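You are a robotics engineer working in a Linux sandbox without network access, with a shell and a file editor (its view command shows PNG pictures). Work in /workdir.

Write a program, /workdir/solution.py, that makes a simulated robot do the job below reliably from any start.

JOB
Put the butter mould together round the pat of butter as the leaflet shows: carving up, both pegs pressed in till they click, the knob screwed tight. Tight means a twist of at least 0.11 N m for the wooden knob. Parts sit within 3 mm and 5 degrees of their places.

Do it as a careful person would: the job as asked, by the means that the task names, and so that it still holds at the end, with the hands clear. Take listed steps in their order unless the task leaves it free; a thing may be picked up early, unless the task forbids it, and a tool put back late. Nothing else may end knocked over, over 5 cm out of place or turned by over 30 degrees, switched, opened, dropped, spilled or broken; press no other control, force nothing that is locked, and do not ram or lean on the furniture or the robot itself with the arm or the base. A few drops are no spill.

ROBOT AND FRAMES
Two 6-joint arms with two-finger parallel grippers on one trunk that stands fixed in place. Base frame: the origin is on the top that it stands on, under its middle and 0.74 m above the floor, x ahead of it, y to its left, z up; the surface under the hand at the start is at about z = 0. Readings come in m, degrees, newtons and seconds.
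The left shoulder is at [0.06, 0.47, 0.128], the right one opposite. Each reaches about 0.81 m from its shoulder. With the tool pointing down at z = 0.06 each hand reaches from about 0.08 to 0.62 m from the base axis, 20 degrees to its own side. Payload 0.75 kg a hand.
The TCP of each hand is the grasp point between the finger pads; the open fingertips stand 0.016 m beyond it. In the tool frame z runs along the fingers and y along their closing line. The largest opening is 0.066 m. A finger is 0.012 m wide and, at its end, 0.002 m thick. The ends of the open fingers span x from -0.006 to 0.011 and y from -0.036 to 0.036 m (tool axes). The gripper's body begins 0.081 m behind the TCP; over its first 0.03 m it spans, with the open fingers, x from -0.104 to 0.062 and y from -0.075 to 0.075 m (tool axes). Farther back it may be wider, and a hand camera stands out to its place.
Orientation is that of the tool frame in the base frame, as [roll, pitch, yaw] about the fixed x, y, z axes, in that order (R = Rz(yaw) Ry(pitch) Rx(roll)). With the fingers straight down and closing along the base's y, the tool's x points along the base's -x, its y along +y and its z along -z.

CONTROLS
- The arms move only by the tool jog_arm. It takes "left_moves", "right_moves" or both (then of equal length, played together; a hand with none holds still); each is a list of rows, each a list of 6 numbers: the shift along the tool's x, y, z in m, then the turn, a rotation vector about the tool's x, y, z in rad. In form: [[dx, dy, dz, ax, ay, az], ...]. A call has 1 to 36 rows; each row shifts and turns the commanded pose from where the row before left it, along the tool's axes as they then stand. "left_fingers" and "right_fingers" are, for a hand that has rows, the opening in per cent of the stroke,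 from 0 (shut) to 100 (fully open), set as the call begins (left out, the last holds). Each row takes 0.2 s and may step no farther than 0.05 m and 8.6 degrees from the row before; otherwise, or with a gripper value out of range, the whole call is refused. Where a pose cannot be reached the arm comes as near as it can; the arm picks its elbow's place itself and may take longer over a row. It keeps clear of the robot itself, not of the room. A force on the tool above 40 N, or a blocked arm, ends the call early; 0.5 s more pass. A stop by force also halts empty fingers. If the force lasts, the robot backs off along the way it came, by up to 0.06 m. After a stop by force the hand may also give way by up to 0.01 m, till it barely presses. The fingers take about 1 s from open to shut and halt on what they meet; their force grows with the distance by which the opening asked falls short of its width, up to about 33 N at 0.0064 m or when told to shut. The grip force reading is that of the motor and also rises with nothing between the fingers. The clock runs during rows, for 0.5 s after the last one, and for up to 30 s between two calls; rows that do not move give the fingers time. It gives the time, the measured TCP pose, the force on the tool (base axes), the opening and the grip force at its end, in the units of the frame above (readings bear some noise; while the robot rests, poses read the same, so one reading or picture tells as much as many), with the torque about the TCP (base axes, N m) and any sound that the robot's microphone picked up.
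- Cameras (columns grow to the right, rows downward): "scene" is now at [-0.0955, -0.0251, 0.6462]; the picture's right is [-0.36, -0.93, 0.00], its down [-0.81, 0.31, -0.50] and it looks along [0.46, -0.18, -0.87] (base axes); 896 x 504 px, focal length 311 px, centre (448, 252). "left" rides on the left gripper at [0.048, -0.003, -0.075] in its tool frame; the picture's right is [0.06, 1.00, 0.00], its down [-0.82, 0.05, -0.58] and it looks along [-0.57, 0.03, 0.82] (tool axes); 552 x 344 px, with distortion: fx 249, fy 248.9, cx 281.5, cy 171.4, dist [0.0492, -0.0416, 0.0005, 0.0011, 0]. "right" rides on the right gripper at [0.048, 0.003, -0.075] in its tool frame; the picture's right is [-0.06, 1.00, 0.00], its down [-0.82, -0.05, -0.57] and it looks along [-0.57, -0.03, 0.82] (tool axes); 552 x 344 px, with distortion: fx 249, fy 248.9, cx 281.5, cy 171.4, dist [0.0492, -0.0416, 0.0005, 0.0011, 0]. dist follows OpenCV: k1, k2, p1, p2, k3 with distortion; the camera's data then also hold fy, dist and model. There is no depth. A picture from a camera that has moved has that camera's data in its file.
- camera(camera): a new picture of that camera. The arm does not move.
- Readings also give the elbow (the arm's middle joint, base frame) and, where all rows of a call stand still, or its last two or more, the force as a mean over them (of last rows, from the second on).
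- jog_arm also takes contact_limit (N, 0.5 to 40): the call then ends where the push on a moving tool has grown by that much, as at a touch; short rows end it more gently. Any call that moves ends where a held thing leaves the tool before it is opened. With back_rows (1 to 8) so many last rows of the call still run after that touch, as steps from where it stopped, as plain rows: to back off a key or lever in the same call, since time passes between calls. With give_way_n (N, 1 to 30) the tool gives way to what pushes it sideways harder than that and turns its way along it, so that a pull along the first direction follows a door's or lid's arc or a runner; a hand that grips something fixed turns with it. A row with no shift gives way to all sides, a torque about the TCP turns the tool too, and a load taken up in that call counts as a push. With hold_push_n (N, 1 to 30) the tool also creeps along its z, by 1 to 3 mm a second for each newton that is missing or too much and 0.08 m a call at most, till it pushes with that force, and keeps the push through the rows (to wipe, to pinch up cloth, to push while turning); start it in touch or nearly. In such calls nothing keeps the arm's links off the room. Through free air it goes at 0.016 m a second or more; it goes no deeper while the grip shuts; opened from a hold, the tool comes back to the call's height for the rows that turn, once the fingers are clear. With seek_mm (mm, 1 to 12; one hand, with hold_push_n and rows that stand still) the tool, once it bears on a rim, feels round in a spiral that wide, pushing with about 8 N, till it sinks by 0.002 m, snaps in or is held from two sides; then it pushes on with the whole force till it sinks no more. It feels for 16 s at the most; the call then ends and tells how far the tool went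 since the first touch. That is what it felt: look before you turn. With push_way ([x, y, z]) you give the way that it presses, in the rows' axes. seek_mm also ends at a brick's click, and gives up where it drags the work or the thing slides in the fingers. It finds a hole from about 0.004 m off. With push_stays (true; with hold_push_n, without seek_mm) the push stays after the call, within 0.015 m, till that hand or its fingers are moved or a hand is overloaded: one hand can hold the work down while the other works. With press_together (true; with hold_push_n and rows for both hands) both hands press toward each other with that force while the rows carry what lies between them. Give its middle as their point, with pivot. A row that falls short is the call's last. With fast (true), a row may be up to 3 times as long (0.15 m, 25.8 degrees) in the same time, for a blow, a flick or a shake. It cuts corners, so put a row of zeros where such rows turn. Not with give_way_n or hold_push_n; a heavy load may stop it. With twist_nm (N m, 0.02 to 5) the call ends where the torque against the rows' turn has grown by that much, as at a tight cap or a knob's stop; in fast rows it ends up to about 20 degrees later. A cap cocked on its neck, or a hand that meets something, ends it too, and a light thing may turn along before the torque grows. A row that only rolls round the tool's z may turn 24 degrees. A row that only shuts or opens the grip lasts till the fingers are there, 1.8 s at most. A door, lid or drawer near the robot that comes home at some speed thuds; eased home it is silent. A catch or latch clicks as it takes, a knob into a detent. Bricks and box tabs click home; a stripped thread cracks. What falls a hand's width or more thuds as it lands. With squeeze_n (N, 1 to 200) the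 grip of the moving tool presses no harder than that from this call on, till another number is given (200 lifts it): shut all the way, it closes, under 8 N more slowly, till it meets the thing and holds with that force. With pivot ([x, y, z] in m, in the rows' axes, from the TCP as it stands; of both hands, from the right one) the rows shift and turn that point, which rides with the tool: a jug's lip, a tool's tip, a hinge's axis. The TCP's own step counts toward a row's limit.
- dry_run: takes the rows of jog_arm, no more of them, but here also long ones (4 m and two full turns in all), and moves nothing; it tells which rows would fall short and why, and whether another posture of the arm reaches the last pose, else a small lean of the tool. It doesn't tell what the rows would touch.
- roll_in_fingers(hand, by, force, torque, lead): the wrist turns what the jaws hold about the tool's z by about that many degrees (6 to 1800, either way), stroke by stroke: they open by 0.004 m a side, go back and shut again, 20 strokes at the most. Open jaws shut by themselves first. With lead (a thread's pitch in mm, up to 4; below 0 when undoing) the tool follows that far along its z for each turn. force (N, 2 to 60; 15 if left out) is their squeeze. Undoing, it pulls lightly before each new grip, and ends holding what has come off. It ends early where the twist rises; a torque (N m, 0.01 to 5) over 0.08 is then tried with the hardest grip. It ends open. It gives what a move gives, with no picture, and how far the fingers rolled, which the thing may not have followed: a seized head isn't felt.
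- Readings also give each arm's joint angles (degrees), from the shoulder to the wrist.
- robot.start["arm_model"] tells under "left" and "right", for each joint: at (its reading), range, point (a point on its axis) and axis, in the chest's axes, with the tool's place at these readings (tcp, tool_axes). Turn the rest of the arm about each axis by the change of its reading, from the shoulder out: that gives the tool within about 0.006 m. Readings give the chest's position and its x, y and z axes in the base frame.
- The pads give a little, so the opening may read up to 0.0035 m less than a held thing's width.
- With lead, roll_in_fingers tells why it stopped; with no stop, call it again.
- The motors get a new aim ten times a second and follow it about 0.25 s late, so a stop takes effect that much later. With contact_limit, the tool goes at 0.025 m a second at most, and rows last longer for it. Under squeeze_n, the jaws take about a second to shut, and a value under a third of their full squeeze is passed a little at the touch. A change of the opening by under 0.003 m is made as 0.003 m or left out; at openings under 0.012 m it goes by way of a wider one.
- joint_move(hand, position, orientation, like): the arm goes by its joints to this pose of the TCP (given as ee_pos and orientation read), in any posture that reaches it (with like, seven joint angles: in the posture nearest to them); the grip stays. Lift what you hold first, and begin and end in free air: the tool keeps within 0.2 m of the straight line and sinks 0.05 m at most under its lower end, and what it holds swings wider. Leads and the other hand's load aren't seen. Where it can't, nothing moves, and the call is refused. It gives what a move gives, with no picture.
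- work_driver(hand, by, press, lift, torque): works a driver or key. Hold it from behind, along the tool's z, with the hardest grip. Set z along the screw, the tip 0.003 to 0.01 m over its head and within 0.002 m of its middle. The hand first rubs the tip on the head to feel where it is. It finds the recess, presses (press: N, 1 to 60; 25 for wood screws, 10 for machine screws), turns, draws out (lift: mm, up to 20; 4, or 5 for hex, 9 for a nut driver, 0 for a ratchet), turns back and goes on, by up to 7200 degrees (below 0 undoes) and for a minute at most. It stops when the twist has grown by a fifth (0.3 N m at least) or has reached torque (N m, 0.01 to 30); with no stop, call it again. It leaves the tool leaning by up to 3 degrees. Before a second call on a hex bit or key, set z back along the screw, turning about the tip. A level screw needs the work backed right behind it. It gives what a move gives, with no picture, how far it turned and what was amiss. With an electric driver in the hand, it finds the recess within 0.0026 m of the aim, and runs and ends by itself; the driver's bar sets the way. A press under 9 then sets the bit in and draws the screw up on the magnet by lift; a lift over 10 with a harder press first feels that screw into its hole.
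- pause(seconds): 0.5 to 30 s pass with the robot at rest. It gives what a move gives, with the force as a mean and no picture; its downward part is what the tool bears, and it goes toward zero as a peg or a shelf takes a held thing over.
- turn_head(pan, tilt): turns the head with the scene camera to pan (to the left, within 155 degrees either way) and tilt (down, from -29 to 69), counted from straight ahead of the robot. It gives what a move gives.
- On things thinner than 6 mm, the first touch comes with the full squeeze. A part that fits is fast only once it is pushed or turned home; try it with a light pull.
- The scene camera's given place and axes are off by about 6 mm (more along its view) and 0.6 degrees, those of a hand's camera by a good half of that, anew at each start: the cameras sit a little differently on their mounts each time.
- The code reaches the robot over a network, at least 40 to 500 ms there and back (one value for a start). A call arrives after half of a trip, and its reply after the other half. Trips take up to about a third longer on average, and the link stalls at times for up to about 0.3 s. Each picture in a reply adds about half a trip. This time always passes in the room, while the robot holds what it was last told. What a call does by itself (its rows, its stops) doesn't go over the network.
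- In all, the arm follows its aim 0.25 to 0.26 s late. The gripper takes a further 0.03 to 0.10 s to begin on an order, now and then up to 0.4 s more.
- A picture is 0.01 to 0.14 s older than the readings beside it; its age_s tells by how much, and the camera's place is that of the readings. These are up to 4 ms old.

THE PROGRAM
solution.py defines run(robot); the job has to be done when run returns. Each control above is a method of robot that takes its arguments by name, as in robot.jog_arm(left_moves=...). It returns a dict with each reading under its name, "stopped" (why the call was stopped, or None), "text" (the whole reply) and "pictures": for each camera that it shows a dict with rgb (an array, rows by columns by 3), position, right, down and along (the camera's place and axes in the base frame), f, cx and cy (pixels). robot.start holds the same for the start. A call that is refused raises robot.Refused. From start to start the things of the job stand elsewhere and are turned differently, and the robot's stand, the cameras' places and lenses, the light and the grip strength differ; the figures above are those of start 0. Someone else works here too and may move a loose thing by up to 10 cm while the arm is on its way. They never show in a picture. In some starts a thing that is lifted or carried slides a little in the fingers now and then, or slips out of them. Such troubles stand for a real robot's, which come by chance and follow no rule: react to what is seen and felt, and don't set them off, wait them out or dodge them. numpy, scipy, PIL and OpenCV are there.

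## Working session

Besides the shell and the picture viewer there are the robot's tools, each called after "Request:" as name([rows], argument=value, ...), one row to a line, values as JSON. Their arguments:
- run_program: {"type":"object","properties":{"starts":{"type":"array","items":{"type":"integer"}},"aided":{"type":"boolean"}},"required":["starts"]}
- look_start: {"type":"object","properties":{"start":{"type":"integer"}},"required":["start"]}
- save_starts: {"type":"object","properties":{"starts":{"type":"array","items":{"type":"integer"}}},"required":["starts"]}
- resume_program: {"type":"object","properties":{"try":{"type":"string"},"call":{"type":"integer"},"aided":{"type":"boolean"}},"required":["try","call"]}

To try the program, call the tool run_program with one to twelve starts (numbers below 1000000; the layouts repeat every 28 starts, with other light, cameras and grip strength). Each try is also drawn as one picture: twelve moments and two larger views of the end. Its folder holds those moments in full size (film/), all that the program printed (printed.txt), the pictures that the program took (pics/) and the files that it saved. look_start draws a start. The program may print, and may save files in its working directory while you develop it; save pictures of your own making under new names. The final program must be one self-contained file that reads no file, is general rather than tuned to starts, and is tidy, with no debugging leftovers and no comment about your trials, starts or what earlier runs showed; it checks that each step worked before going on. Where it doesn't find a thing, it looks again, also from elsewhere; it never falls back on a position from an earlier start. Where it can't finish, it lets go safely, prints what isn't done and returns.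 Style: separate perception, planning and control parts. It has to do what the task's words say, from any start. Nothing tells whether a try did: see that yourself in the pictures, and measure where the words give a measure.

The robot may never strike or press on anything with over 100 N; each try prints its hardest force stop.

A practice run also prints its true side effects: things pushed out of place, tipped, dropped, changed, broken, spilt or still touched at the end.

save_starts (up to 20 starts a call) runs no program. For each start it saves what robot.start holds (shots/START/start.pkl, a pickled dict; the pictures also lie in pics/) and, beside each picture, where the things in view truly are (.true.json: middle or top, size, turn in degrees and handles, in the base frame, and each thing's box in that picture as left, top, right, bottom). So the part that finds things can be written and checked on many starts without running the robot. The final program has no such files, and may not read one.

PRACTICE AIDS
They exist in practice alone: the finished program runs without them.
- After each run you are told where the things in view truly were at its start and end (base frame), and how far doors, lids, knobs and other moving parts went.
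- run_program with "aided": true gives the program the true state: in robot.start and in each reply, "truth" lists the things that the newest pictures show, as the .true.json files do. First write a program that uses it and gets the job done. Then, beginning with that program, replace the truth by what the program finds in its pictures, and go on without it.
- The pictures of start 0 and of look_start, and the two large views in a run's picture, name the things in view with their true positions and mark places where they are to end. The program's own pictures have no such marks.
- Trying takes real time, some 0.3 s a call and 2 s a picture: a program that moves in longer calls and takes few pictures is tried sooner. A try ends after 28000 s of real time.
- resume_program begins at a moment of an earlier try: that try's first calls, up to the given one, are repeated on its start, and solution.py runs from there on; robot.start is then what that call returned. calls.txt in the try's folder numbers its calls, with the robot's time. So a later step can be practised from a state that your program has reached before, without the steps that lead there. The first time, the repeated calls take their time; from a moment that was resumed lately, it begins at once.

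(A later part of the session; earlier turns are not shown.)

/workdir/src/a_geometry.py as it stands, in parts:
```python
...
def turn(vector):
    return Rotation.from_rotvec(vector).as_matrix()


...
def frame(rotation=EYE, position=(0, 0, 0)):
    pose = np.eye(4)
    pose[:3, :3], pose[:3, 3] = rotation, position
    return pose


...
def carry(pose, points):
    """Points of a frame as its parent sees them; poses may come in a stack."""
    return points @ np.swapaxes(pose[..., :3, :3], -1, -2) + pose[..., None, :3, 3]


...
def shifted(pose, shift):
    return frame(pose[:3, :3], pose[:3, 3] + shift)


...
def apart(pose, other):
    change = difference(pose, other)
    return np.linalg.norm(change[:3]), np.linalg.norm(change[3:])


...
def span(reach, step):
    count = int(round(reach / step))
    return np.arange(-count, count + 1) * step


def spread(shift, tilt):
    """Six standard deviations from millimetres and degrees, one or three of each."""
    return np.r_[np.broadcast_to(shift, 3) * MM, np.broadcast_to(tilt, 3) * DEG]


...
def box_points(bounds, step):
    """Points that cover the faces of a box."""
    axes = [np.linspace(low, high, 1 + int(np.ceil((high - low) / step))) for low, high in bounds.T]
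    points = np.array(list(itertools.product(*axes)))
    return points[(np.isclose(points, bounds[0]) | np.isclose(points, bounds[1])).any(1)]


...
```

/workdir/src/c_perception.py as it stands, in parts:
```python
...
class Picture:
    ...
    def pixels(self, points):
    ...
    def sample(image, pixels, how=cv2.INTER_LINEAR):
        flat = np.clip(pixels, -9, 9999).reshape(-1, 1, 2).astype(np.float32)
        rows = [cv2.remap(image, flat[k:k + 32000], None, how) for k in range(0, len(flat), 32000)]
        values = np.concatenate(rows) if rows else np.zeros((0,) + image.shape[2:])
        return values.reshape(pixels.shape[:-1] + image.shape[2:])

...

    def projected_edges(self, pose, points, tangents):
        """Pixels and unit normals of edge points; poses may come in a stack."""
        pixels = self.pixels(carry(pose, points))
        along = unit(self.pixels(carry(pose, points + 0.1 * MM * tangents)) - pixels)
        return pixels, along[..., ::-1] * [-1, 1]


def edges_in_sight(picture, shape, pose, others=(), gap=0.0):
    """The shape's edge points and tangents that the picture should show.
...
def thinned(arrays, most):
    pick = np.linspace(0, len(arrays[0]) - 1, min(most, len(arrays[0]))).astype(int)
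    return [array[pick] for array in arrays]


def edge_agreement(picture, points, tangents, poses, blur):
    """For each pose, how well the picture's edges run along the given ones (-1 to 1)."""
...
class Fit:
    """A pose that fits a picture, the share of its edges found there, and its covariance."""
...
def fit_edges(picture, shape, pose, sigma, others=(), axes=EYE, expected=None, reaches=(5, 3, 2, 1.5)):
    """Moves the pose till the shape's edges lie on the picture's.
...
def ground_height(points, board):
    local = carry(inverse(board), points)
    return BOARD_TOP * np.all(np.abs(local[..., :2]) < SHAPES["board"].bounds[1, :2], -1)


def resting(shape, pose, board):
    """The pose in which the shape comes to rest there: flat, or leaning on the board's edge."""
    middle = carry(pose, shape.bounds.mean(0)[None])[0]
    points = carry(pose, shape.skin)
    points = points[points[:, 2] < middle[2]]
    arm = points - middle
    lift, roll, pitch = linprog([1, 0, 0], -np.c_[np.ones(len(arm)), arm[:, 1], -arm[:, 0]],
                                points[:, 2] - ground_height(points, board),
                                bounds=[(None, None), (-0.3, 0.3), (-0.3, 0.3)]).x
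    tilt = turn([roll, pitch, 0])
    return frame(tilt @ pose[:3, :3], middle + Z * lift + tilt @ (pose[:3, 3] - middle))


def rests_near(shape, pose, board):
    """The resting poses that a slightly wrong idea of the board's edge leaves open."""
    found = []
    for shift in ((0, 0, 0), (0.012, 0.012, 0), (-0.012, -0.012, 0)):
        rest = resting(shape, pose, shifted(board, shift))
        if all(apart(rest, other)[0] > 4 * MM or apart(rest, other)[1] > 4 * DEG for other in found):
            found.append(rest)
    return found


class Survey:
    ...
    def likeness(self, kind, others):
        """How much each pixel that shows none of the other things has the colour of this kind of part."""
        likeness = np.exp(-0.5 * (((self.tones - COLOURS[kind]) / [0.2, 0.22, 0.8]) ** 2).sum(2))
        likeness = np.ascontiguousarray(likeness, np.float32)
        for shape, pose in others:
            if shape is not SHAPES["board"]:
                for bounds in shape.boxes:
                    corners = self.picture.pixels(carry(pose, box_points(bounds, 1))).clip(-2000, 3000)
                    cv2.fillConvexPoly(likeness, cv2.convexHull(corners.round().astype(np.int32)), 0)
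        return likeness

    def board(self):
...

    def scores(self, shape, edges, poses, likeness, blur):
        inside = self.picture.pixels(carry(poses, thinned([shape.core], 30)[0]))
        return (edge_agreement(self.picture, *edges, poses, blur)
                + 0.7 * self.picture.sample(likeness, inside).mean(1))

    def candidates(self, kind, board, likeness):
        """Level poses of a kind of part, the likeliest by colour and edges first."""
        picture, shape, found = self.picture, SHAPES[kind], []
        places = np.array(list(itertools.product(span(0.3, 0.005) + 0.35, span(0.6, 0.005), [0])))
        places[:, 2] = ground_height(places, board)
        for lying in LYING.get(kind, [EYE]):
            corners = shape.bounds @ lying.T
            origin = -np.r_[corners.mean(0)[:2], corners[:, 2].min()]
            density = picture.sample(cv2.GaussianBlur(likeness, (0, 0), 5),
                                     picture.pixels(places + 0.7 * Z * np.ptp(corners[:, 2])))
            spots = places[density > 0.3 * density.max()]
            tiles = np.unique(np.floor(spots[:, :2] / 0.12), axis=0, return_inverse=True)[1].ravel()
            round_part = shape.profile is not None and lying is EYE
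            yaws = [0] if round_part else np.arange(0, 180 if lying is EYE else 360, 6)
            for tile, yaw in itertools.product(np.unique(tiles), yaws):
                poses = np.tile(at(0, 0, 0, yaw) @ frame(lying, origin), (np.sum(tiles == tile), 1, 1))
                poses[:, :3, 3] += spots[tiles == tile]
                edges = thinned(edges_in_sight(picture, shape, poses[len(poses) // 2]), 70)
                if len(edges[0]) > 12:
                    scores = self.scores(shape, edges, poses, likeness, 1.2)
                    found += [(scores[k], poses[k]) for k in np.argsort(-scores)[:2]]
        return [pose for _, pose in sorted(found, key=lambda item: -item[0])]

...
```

View /tmp/a.png

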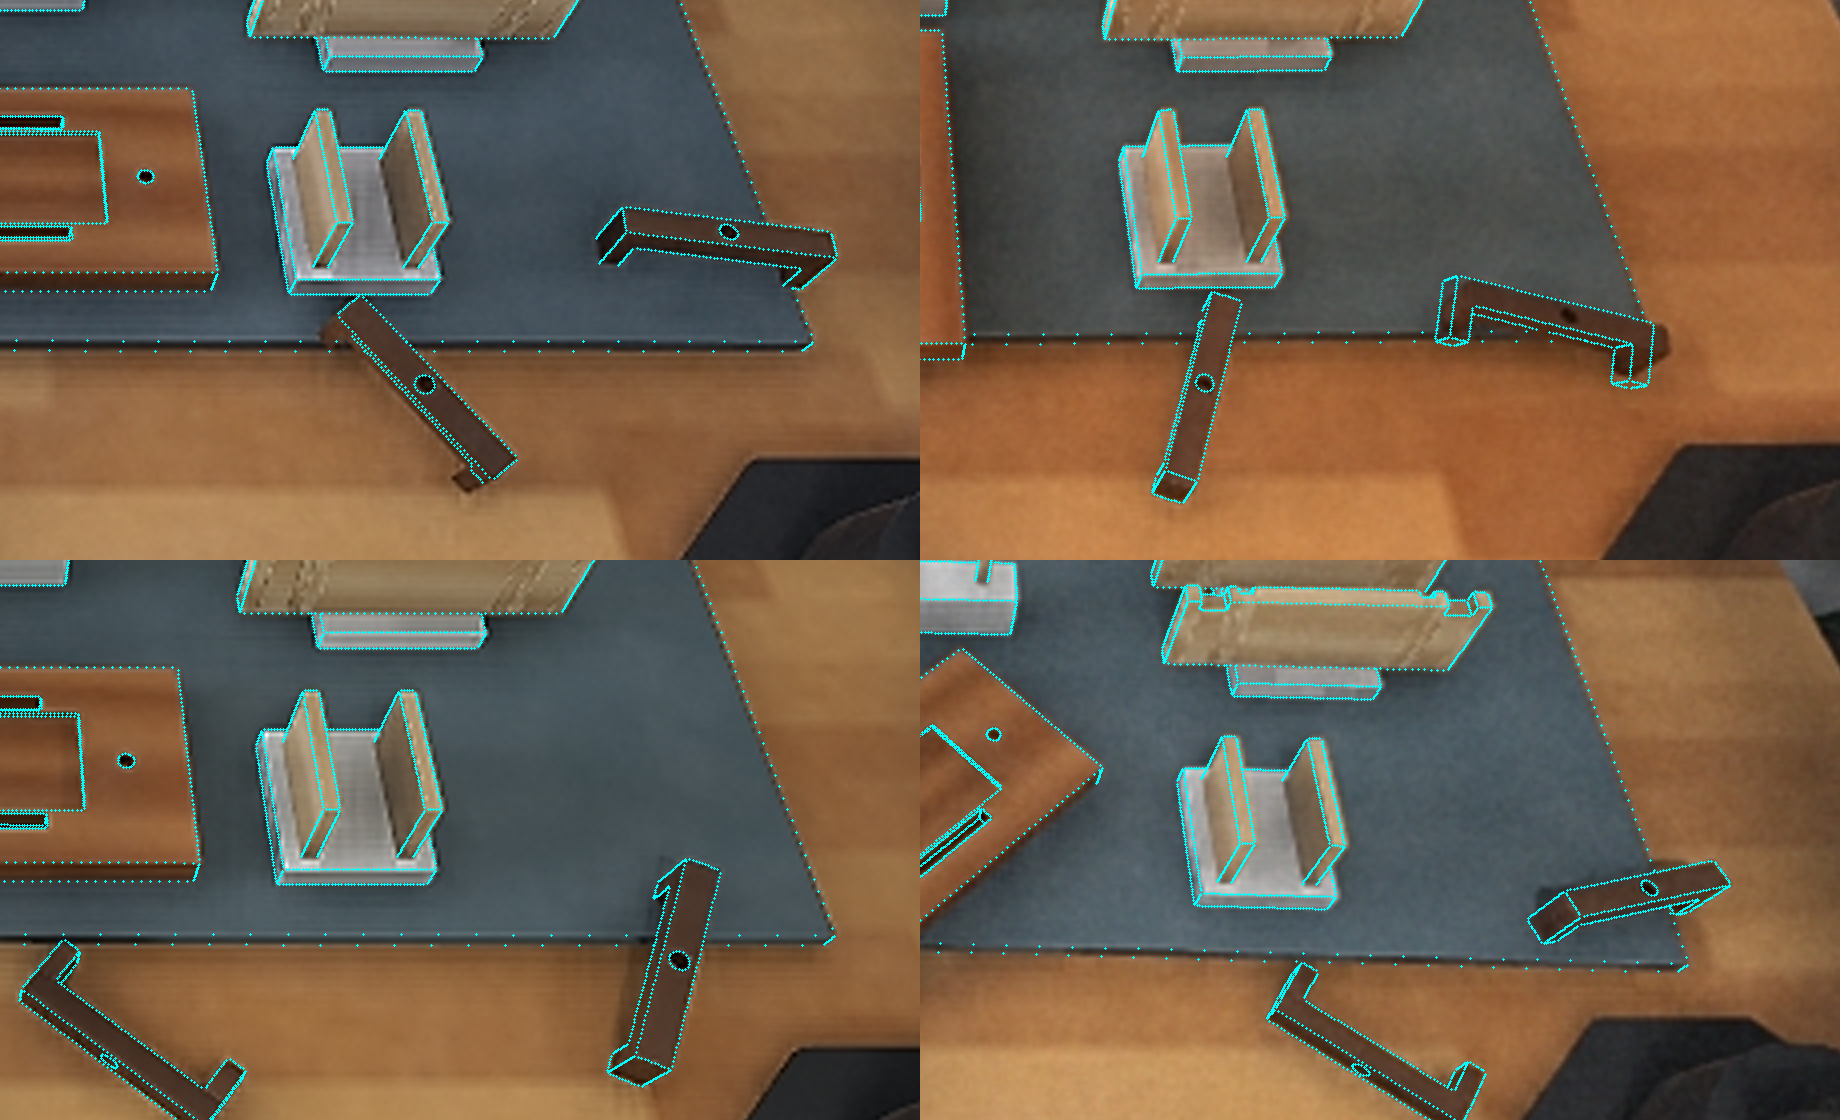

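```bash
cd /workdir/src; python - <<'E'
s=open('c_perception.py').read()
s=s.replace('''    for shift in ((0, 0, 0), (0.012, 0.012, 0), (-0.012, -0.012, 0)):
        rest = resting(shape, pose, shifted(board, shift))
        if all(apart(rest, other)[0] > 4 * MM or apart(rest, other)[1] > 4 * DEG for other in found):
            found.append(rest)
    return found
''','''    for shift in [(0, 0, 0), *itertools.product((0.012, -0.012), (0.012, -0.012), [0])]:
        rest = resting(shape, pose, shifted(board, shift))
        new = all(apart(rest, other)[0] > 4 * MM or apart(rest, other)[1] > 4 * DEG for other in found)
        if new and apart(rest, pose)[1] < 0.29:
            found.append(rest)
    return found or [pose]
''')
s=s.replace('''    def projected_edges(''','''    def silhouette(self, shape, pose):
        covered = np.zeros_like(self.clear)
        for bounds in shape.boxes:
            corners = self.pixels(carry(pose, box_points(bounds, 1))).clip(-2000, 3000)
            cv2.fillConvexPoly(covered, cv2.convexHull(corners.round().astype(np.int32)), 1)
        return covered

    def projected_edges(''')
s=s.replace('''        likeness = np.ascontiguousarray(likeness, np.float32)
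        for shape, pose in others:
            if shape is not SHAPES["board"]:
                for bounds in shape.boxes:
                    corners = self.picture.pixels(carry(pose, box_points(bounds, 1))).clip(-2000, 3000)
                    cv2.fillConvexPoly(likeness, cv2.convexHull(corners.round().astype(np.int32)), 0)
        return likeness
''','''        for shape, pose in others:
            if shape is not SHAPES["board"]:
                likeness *= 1 - self.picture.silhouette(shape, pose)
        return likeness.astype(np.float32)
''')
a=s.index("    def scores(self"); b=s.index("    def candidates(self")
s=s[:a]+'''    def merit(self, shape, pose, likeness, others):
        """Rewards edges and colour where the pose has them, and punishes the colour round about."""
        edges = edges_in_sight(self.picture, shape, pose, others)
        if len(edges[0]) < 12:
            return 0
        inside = self.picture.silhouette(shape, pose)
        around = cv2.dilate(inside, np.ones((15, 15))) - cv2.dilate(inside, np.ones((3, 3)))
        colour = ((likeness * inside).sum() - (likeness ** 2 * around).sum()) / inside.sum()
        return edge_agreement(self.picture, *edges, pose[None], 0.8)[0] + colour

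'''+s[b:]
a=s.index("    def candidates(self")
s=s[:a]+'''    def candidates(self, shape, lying, board, likeness):
        """The likeliest level poses of a part that lies in a given way, by colour and edges."""
        picture, found = self.picture, []
        places = np.array(list(itertools.product(span(0.3, 0.005) + 0.35, span(0.6, 0.005), [0])))
        places[:, 2] = ground_height(places, board)
        density = picture.sample(cv2.GaussianBlur(likeness, (0, 0), 5),
                                 picture.pixels(places + 0.7 * Z * np.ptp((shape.bounds @ lying.T)[:, 2])))
        spots = places[density > 0.3 * density.max()]
        tiles = np.unique(np.floor(spots[:, :2] / 0.12), axis=0, return_inverse=True)[1].ravel()
        round_part = shape.profile is not None and lying is EYE
        yaws = [0] if round_part else np.arange(0, 180 if lying is EYE else 360, 6)
        for tile, yaw in itertools.product(np.unique(tiles), yaws):
            poses = np.tile(laid(shape, lying, yaw * DEG, np.zeros(3)), (np.sum(tiles == tile), 1, 1))
            poses[:, :3, 3] += spots[tiles == tile]
            edges = thinned(edges_in_sight(picture, shape, poses[len(poses) // 2]), 70)
            if len(edges[0]) > 12:
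                inside = picture.pixels(carry(poses, thinned([shape.core], 30)[0]))
                scores = edge_agreement(picture, *edges, poses, 1.2) + 0.7 * picture.sample(likeness, inside).mean(1)
                found += [(scores[k], poses[k]) for k in np.argsort(-scores)[:2]]
        chosen = []
        for _, pose in sorted(found, key=lambda item: -item[0])[:100]:
            if all(apart(pose, other)[0] > 0.008 or apart(pose, other)[1] > 10 * DEG for other in chosen):
                chosen.append(pose)
        return chosen[:6]

    def find(self, kind, board, others):
        """The best fit of a kind of part anywhere but in the places of the other things."""
        shape, best = SHAPES[kind], Fit(None)
        likeness = self.likeness(kind, others)
        for lying in LYING.get(kind, [EYE]):
            for pose in self.candidates(shape, lying, board, likeness):
                for rest in rests_near(shape, pose, board):
                    fitted = fit_edges(self.picture, shape, rest, spread([10, 10, 1], [1, 1, 8]), others,
                                       reaches=(4, 3, 2, 1.5)).pose
                    fit = Fit(fitted, self.merit(shape, fitted, likeness, others))
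                    best = max(best, fit, key=lambda f: f.quality)
        return best
'''
s=s.replace('''def resting(shape''','''def laid(shape, lying, yaw, spot):
    """The level pose of a shape that lies in a given way with its middle over a spot."""
    corners = shape.bounds @ lying.T
    return frame(turn(Z * yaw), spot) @ frame(lying, -np.r_[corners.mean(0)[:2], corners[:, 2].min()])


def resting(shape''')
open('c_perception.py','w').write(s)
E
cd ../dev; python s1.py
```

```text
28 b0.75 [4.5 6.5] | base 1.37 1mm 0 0/0| butt 1.54 1mm 1 1/0| plat 1.30 2mm 1 1/0| bloc 1.30 1mm -1 1/0| yoke 1.10 2mm -0 0/0| yoke 1.04 2mm 0 7/7| knob 0.77 2mm 0 0/0 14s
30 b0.77 [5.17 7.83] | base 1.39 1mm -0 0/0| butt 1.60 0mm 1 2/0| plat 1.42 4mm 0 1/0| bloc 1.39 2mm -1 0/0| yoke 1.01 3mm -1 7/8| yoke 1.00 2mm -1 7/7| knob 0.77 1mm 0 0/0 13s
37 b0.72 [-15.14  -3.36] | base 1.31 1mm -1 0/0| butt 1.42 5mm -2 1/2| plat 1.25 3mm -0 0/0| bloc 1.31 5mm 1 9/9| yoke 1.02 3mm -1 1/0| yoke 0.98 5mm -1 0/0| knob 0.85 6mm -0 0/0 15s
38 b0.76 [3.25 2.95] | base 1.38 1mm 1 0/0| butt 1.58 2mm 1 0/0| plat 1.38 2mm 2 1/0| bloc 1.34 4mm 0 1/0| yoke 1.06 2mm 0 1/0| yoke 1.01 3mm 0 8/7| knob 0.89 3mm -0 0/0 14s
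39 b0.74 [ 1.43 -4.59] | base 1.32 1mm -1 1/0| butt 1.59 3mm -2 1/0| plat 1.30 2mm -2 1/0| bloc 1.40 4mm -1 13/13| yoke 0.99 4mm 1 5/0| yoke 0.96 4mm -0 90/90| knob 0.82 2mm 0 0/0 14s
41 b0.79 [  5.91 -11.12] | base 1.30 0mm -0 1/0| butt 1.56 3mm 0 3/3| plat 1.27 3mm 0 1/0| bloc 1.26 2mm -2 12/11| yoke 0.97 3mm 0 0/7| yoke 0.80 4mm 5 10/7| knob 0.90 0mm -0 0/0 14s
43 b0.74 [-4.26  7.31] | base 1.41 1mm -0 0/0| butt 1.53 2mm -0 1/0| plat 1.27 2mm -1 1/0| bloc 1.39 2mm 0 0/0| yoke 1.23 1mm 8 91/90| yoke 0.95 2mm -0 7/7| knob 0.90 2mm -0 0/0 14s
45 b0.76 [5.35 7.6 ] | base 1.26 1mm 1 0/0| butt 1.49 2mm 1 1/0| plat 1.30 3mm 1 1/0| bloc 1.36 2mm 1 0/0| yoke 1.07 5mm 1 8/7| yoke 0.97 4mm 1 8/7| knob 0.86 3mm -0 0/0 13s
46 b0.78 [0.76 5.27] | base 1.42 1mm -0 0/0| butt 1.41 2mm -1 1/2| plat 1.31 2mm -0 1/0| bloc 1.38 1mm 1 8/9| yoke 1.14 2mm 0 0/0| yoke 0.96 3mm 1 89/90| knob 0.95 1mm -0 0/0 13s
48 b0.74 [-11.47  10.45] | base 1.26 0mm -1 1/0| butt 1.54 1mm -0 1/0| plat 1.28 1mm 1 1/0| bloc 1.20 2mm -1 0/0| yoke 1.02 1mm -0 7/7| yoke 1.00 2mm 12 90/90| knob 0.87 1mm -0 0/0 16s
50 b0.68 [-0.4  -0.33] | base 1.42 1mm -0 0/0| butt 1.54 3mm -0 0/0| plat 1.43 2mm 0 1/0| bloc 1.45 2mm 0 13/13| yoke 1.07 2mm -0 90/90| yoke 1.06 1mm -1 0/0| knob 0.91 2mm -0 0/0 14s
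51 b0.72 [-4.56  6.86] | base 1.31 1mm -0 0/0| butt 1.51 2mm 0 1/0| plat 1.35 1mm 0 1/0| bloc 1.26 2mm 0 0/0| yoke 1.00 2mm 1 8/7| yoke 0.98 2mm 0 7/7| knob 0.94 1mm 0 0/0 14s
52 b0.75 [-1.13 -3.2 ] | base 1.25 1mm -0 0/0| butt 1.37 7mm 1 12/0| plat 1.24 3mm -0 1/0| bloc 1.21 10mm 0 13/14| yoke 1.12 3mm -2 90/90| yoke 1.00 1mm -0 0/0| knob 0.70 3mm 0 0/0 14s
```

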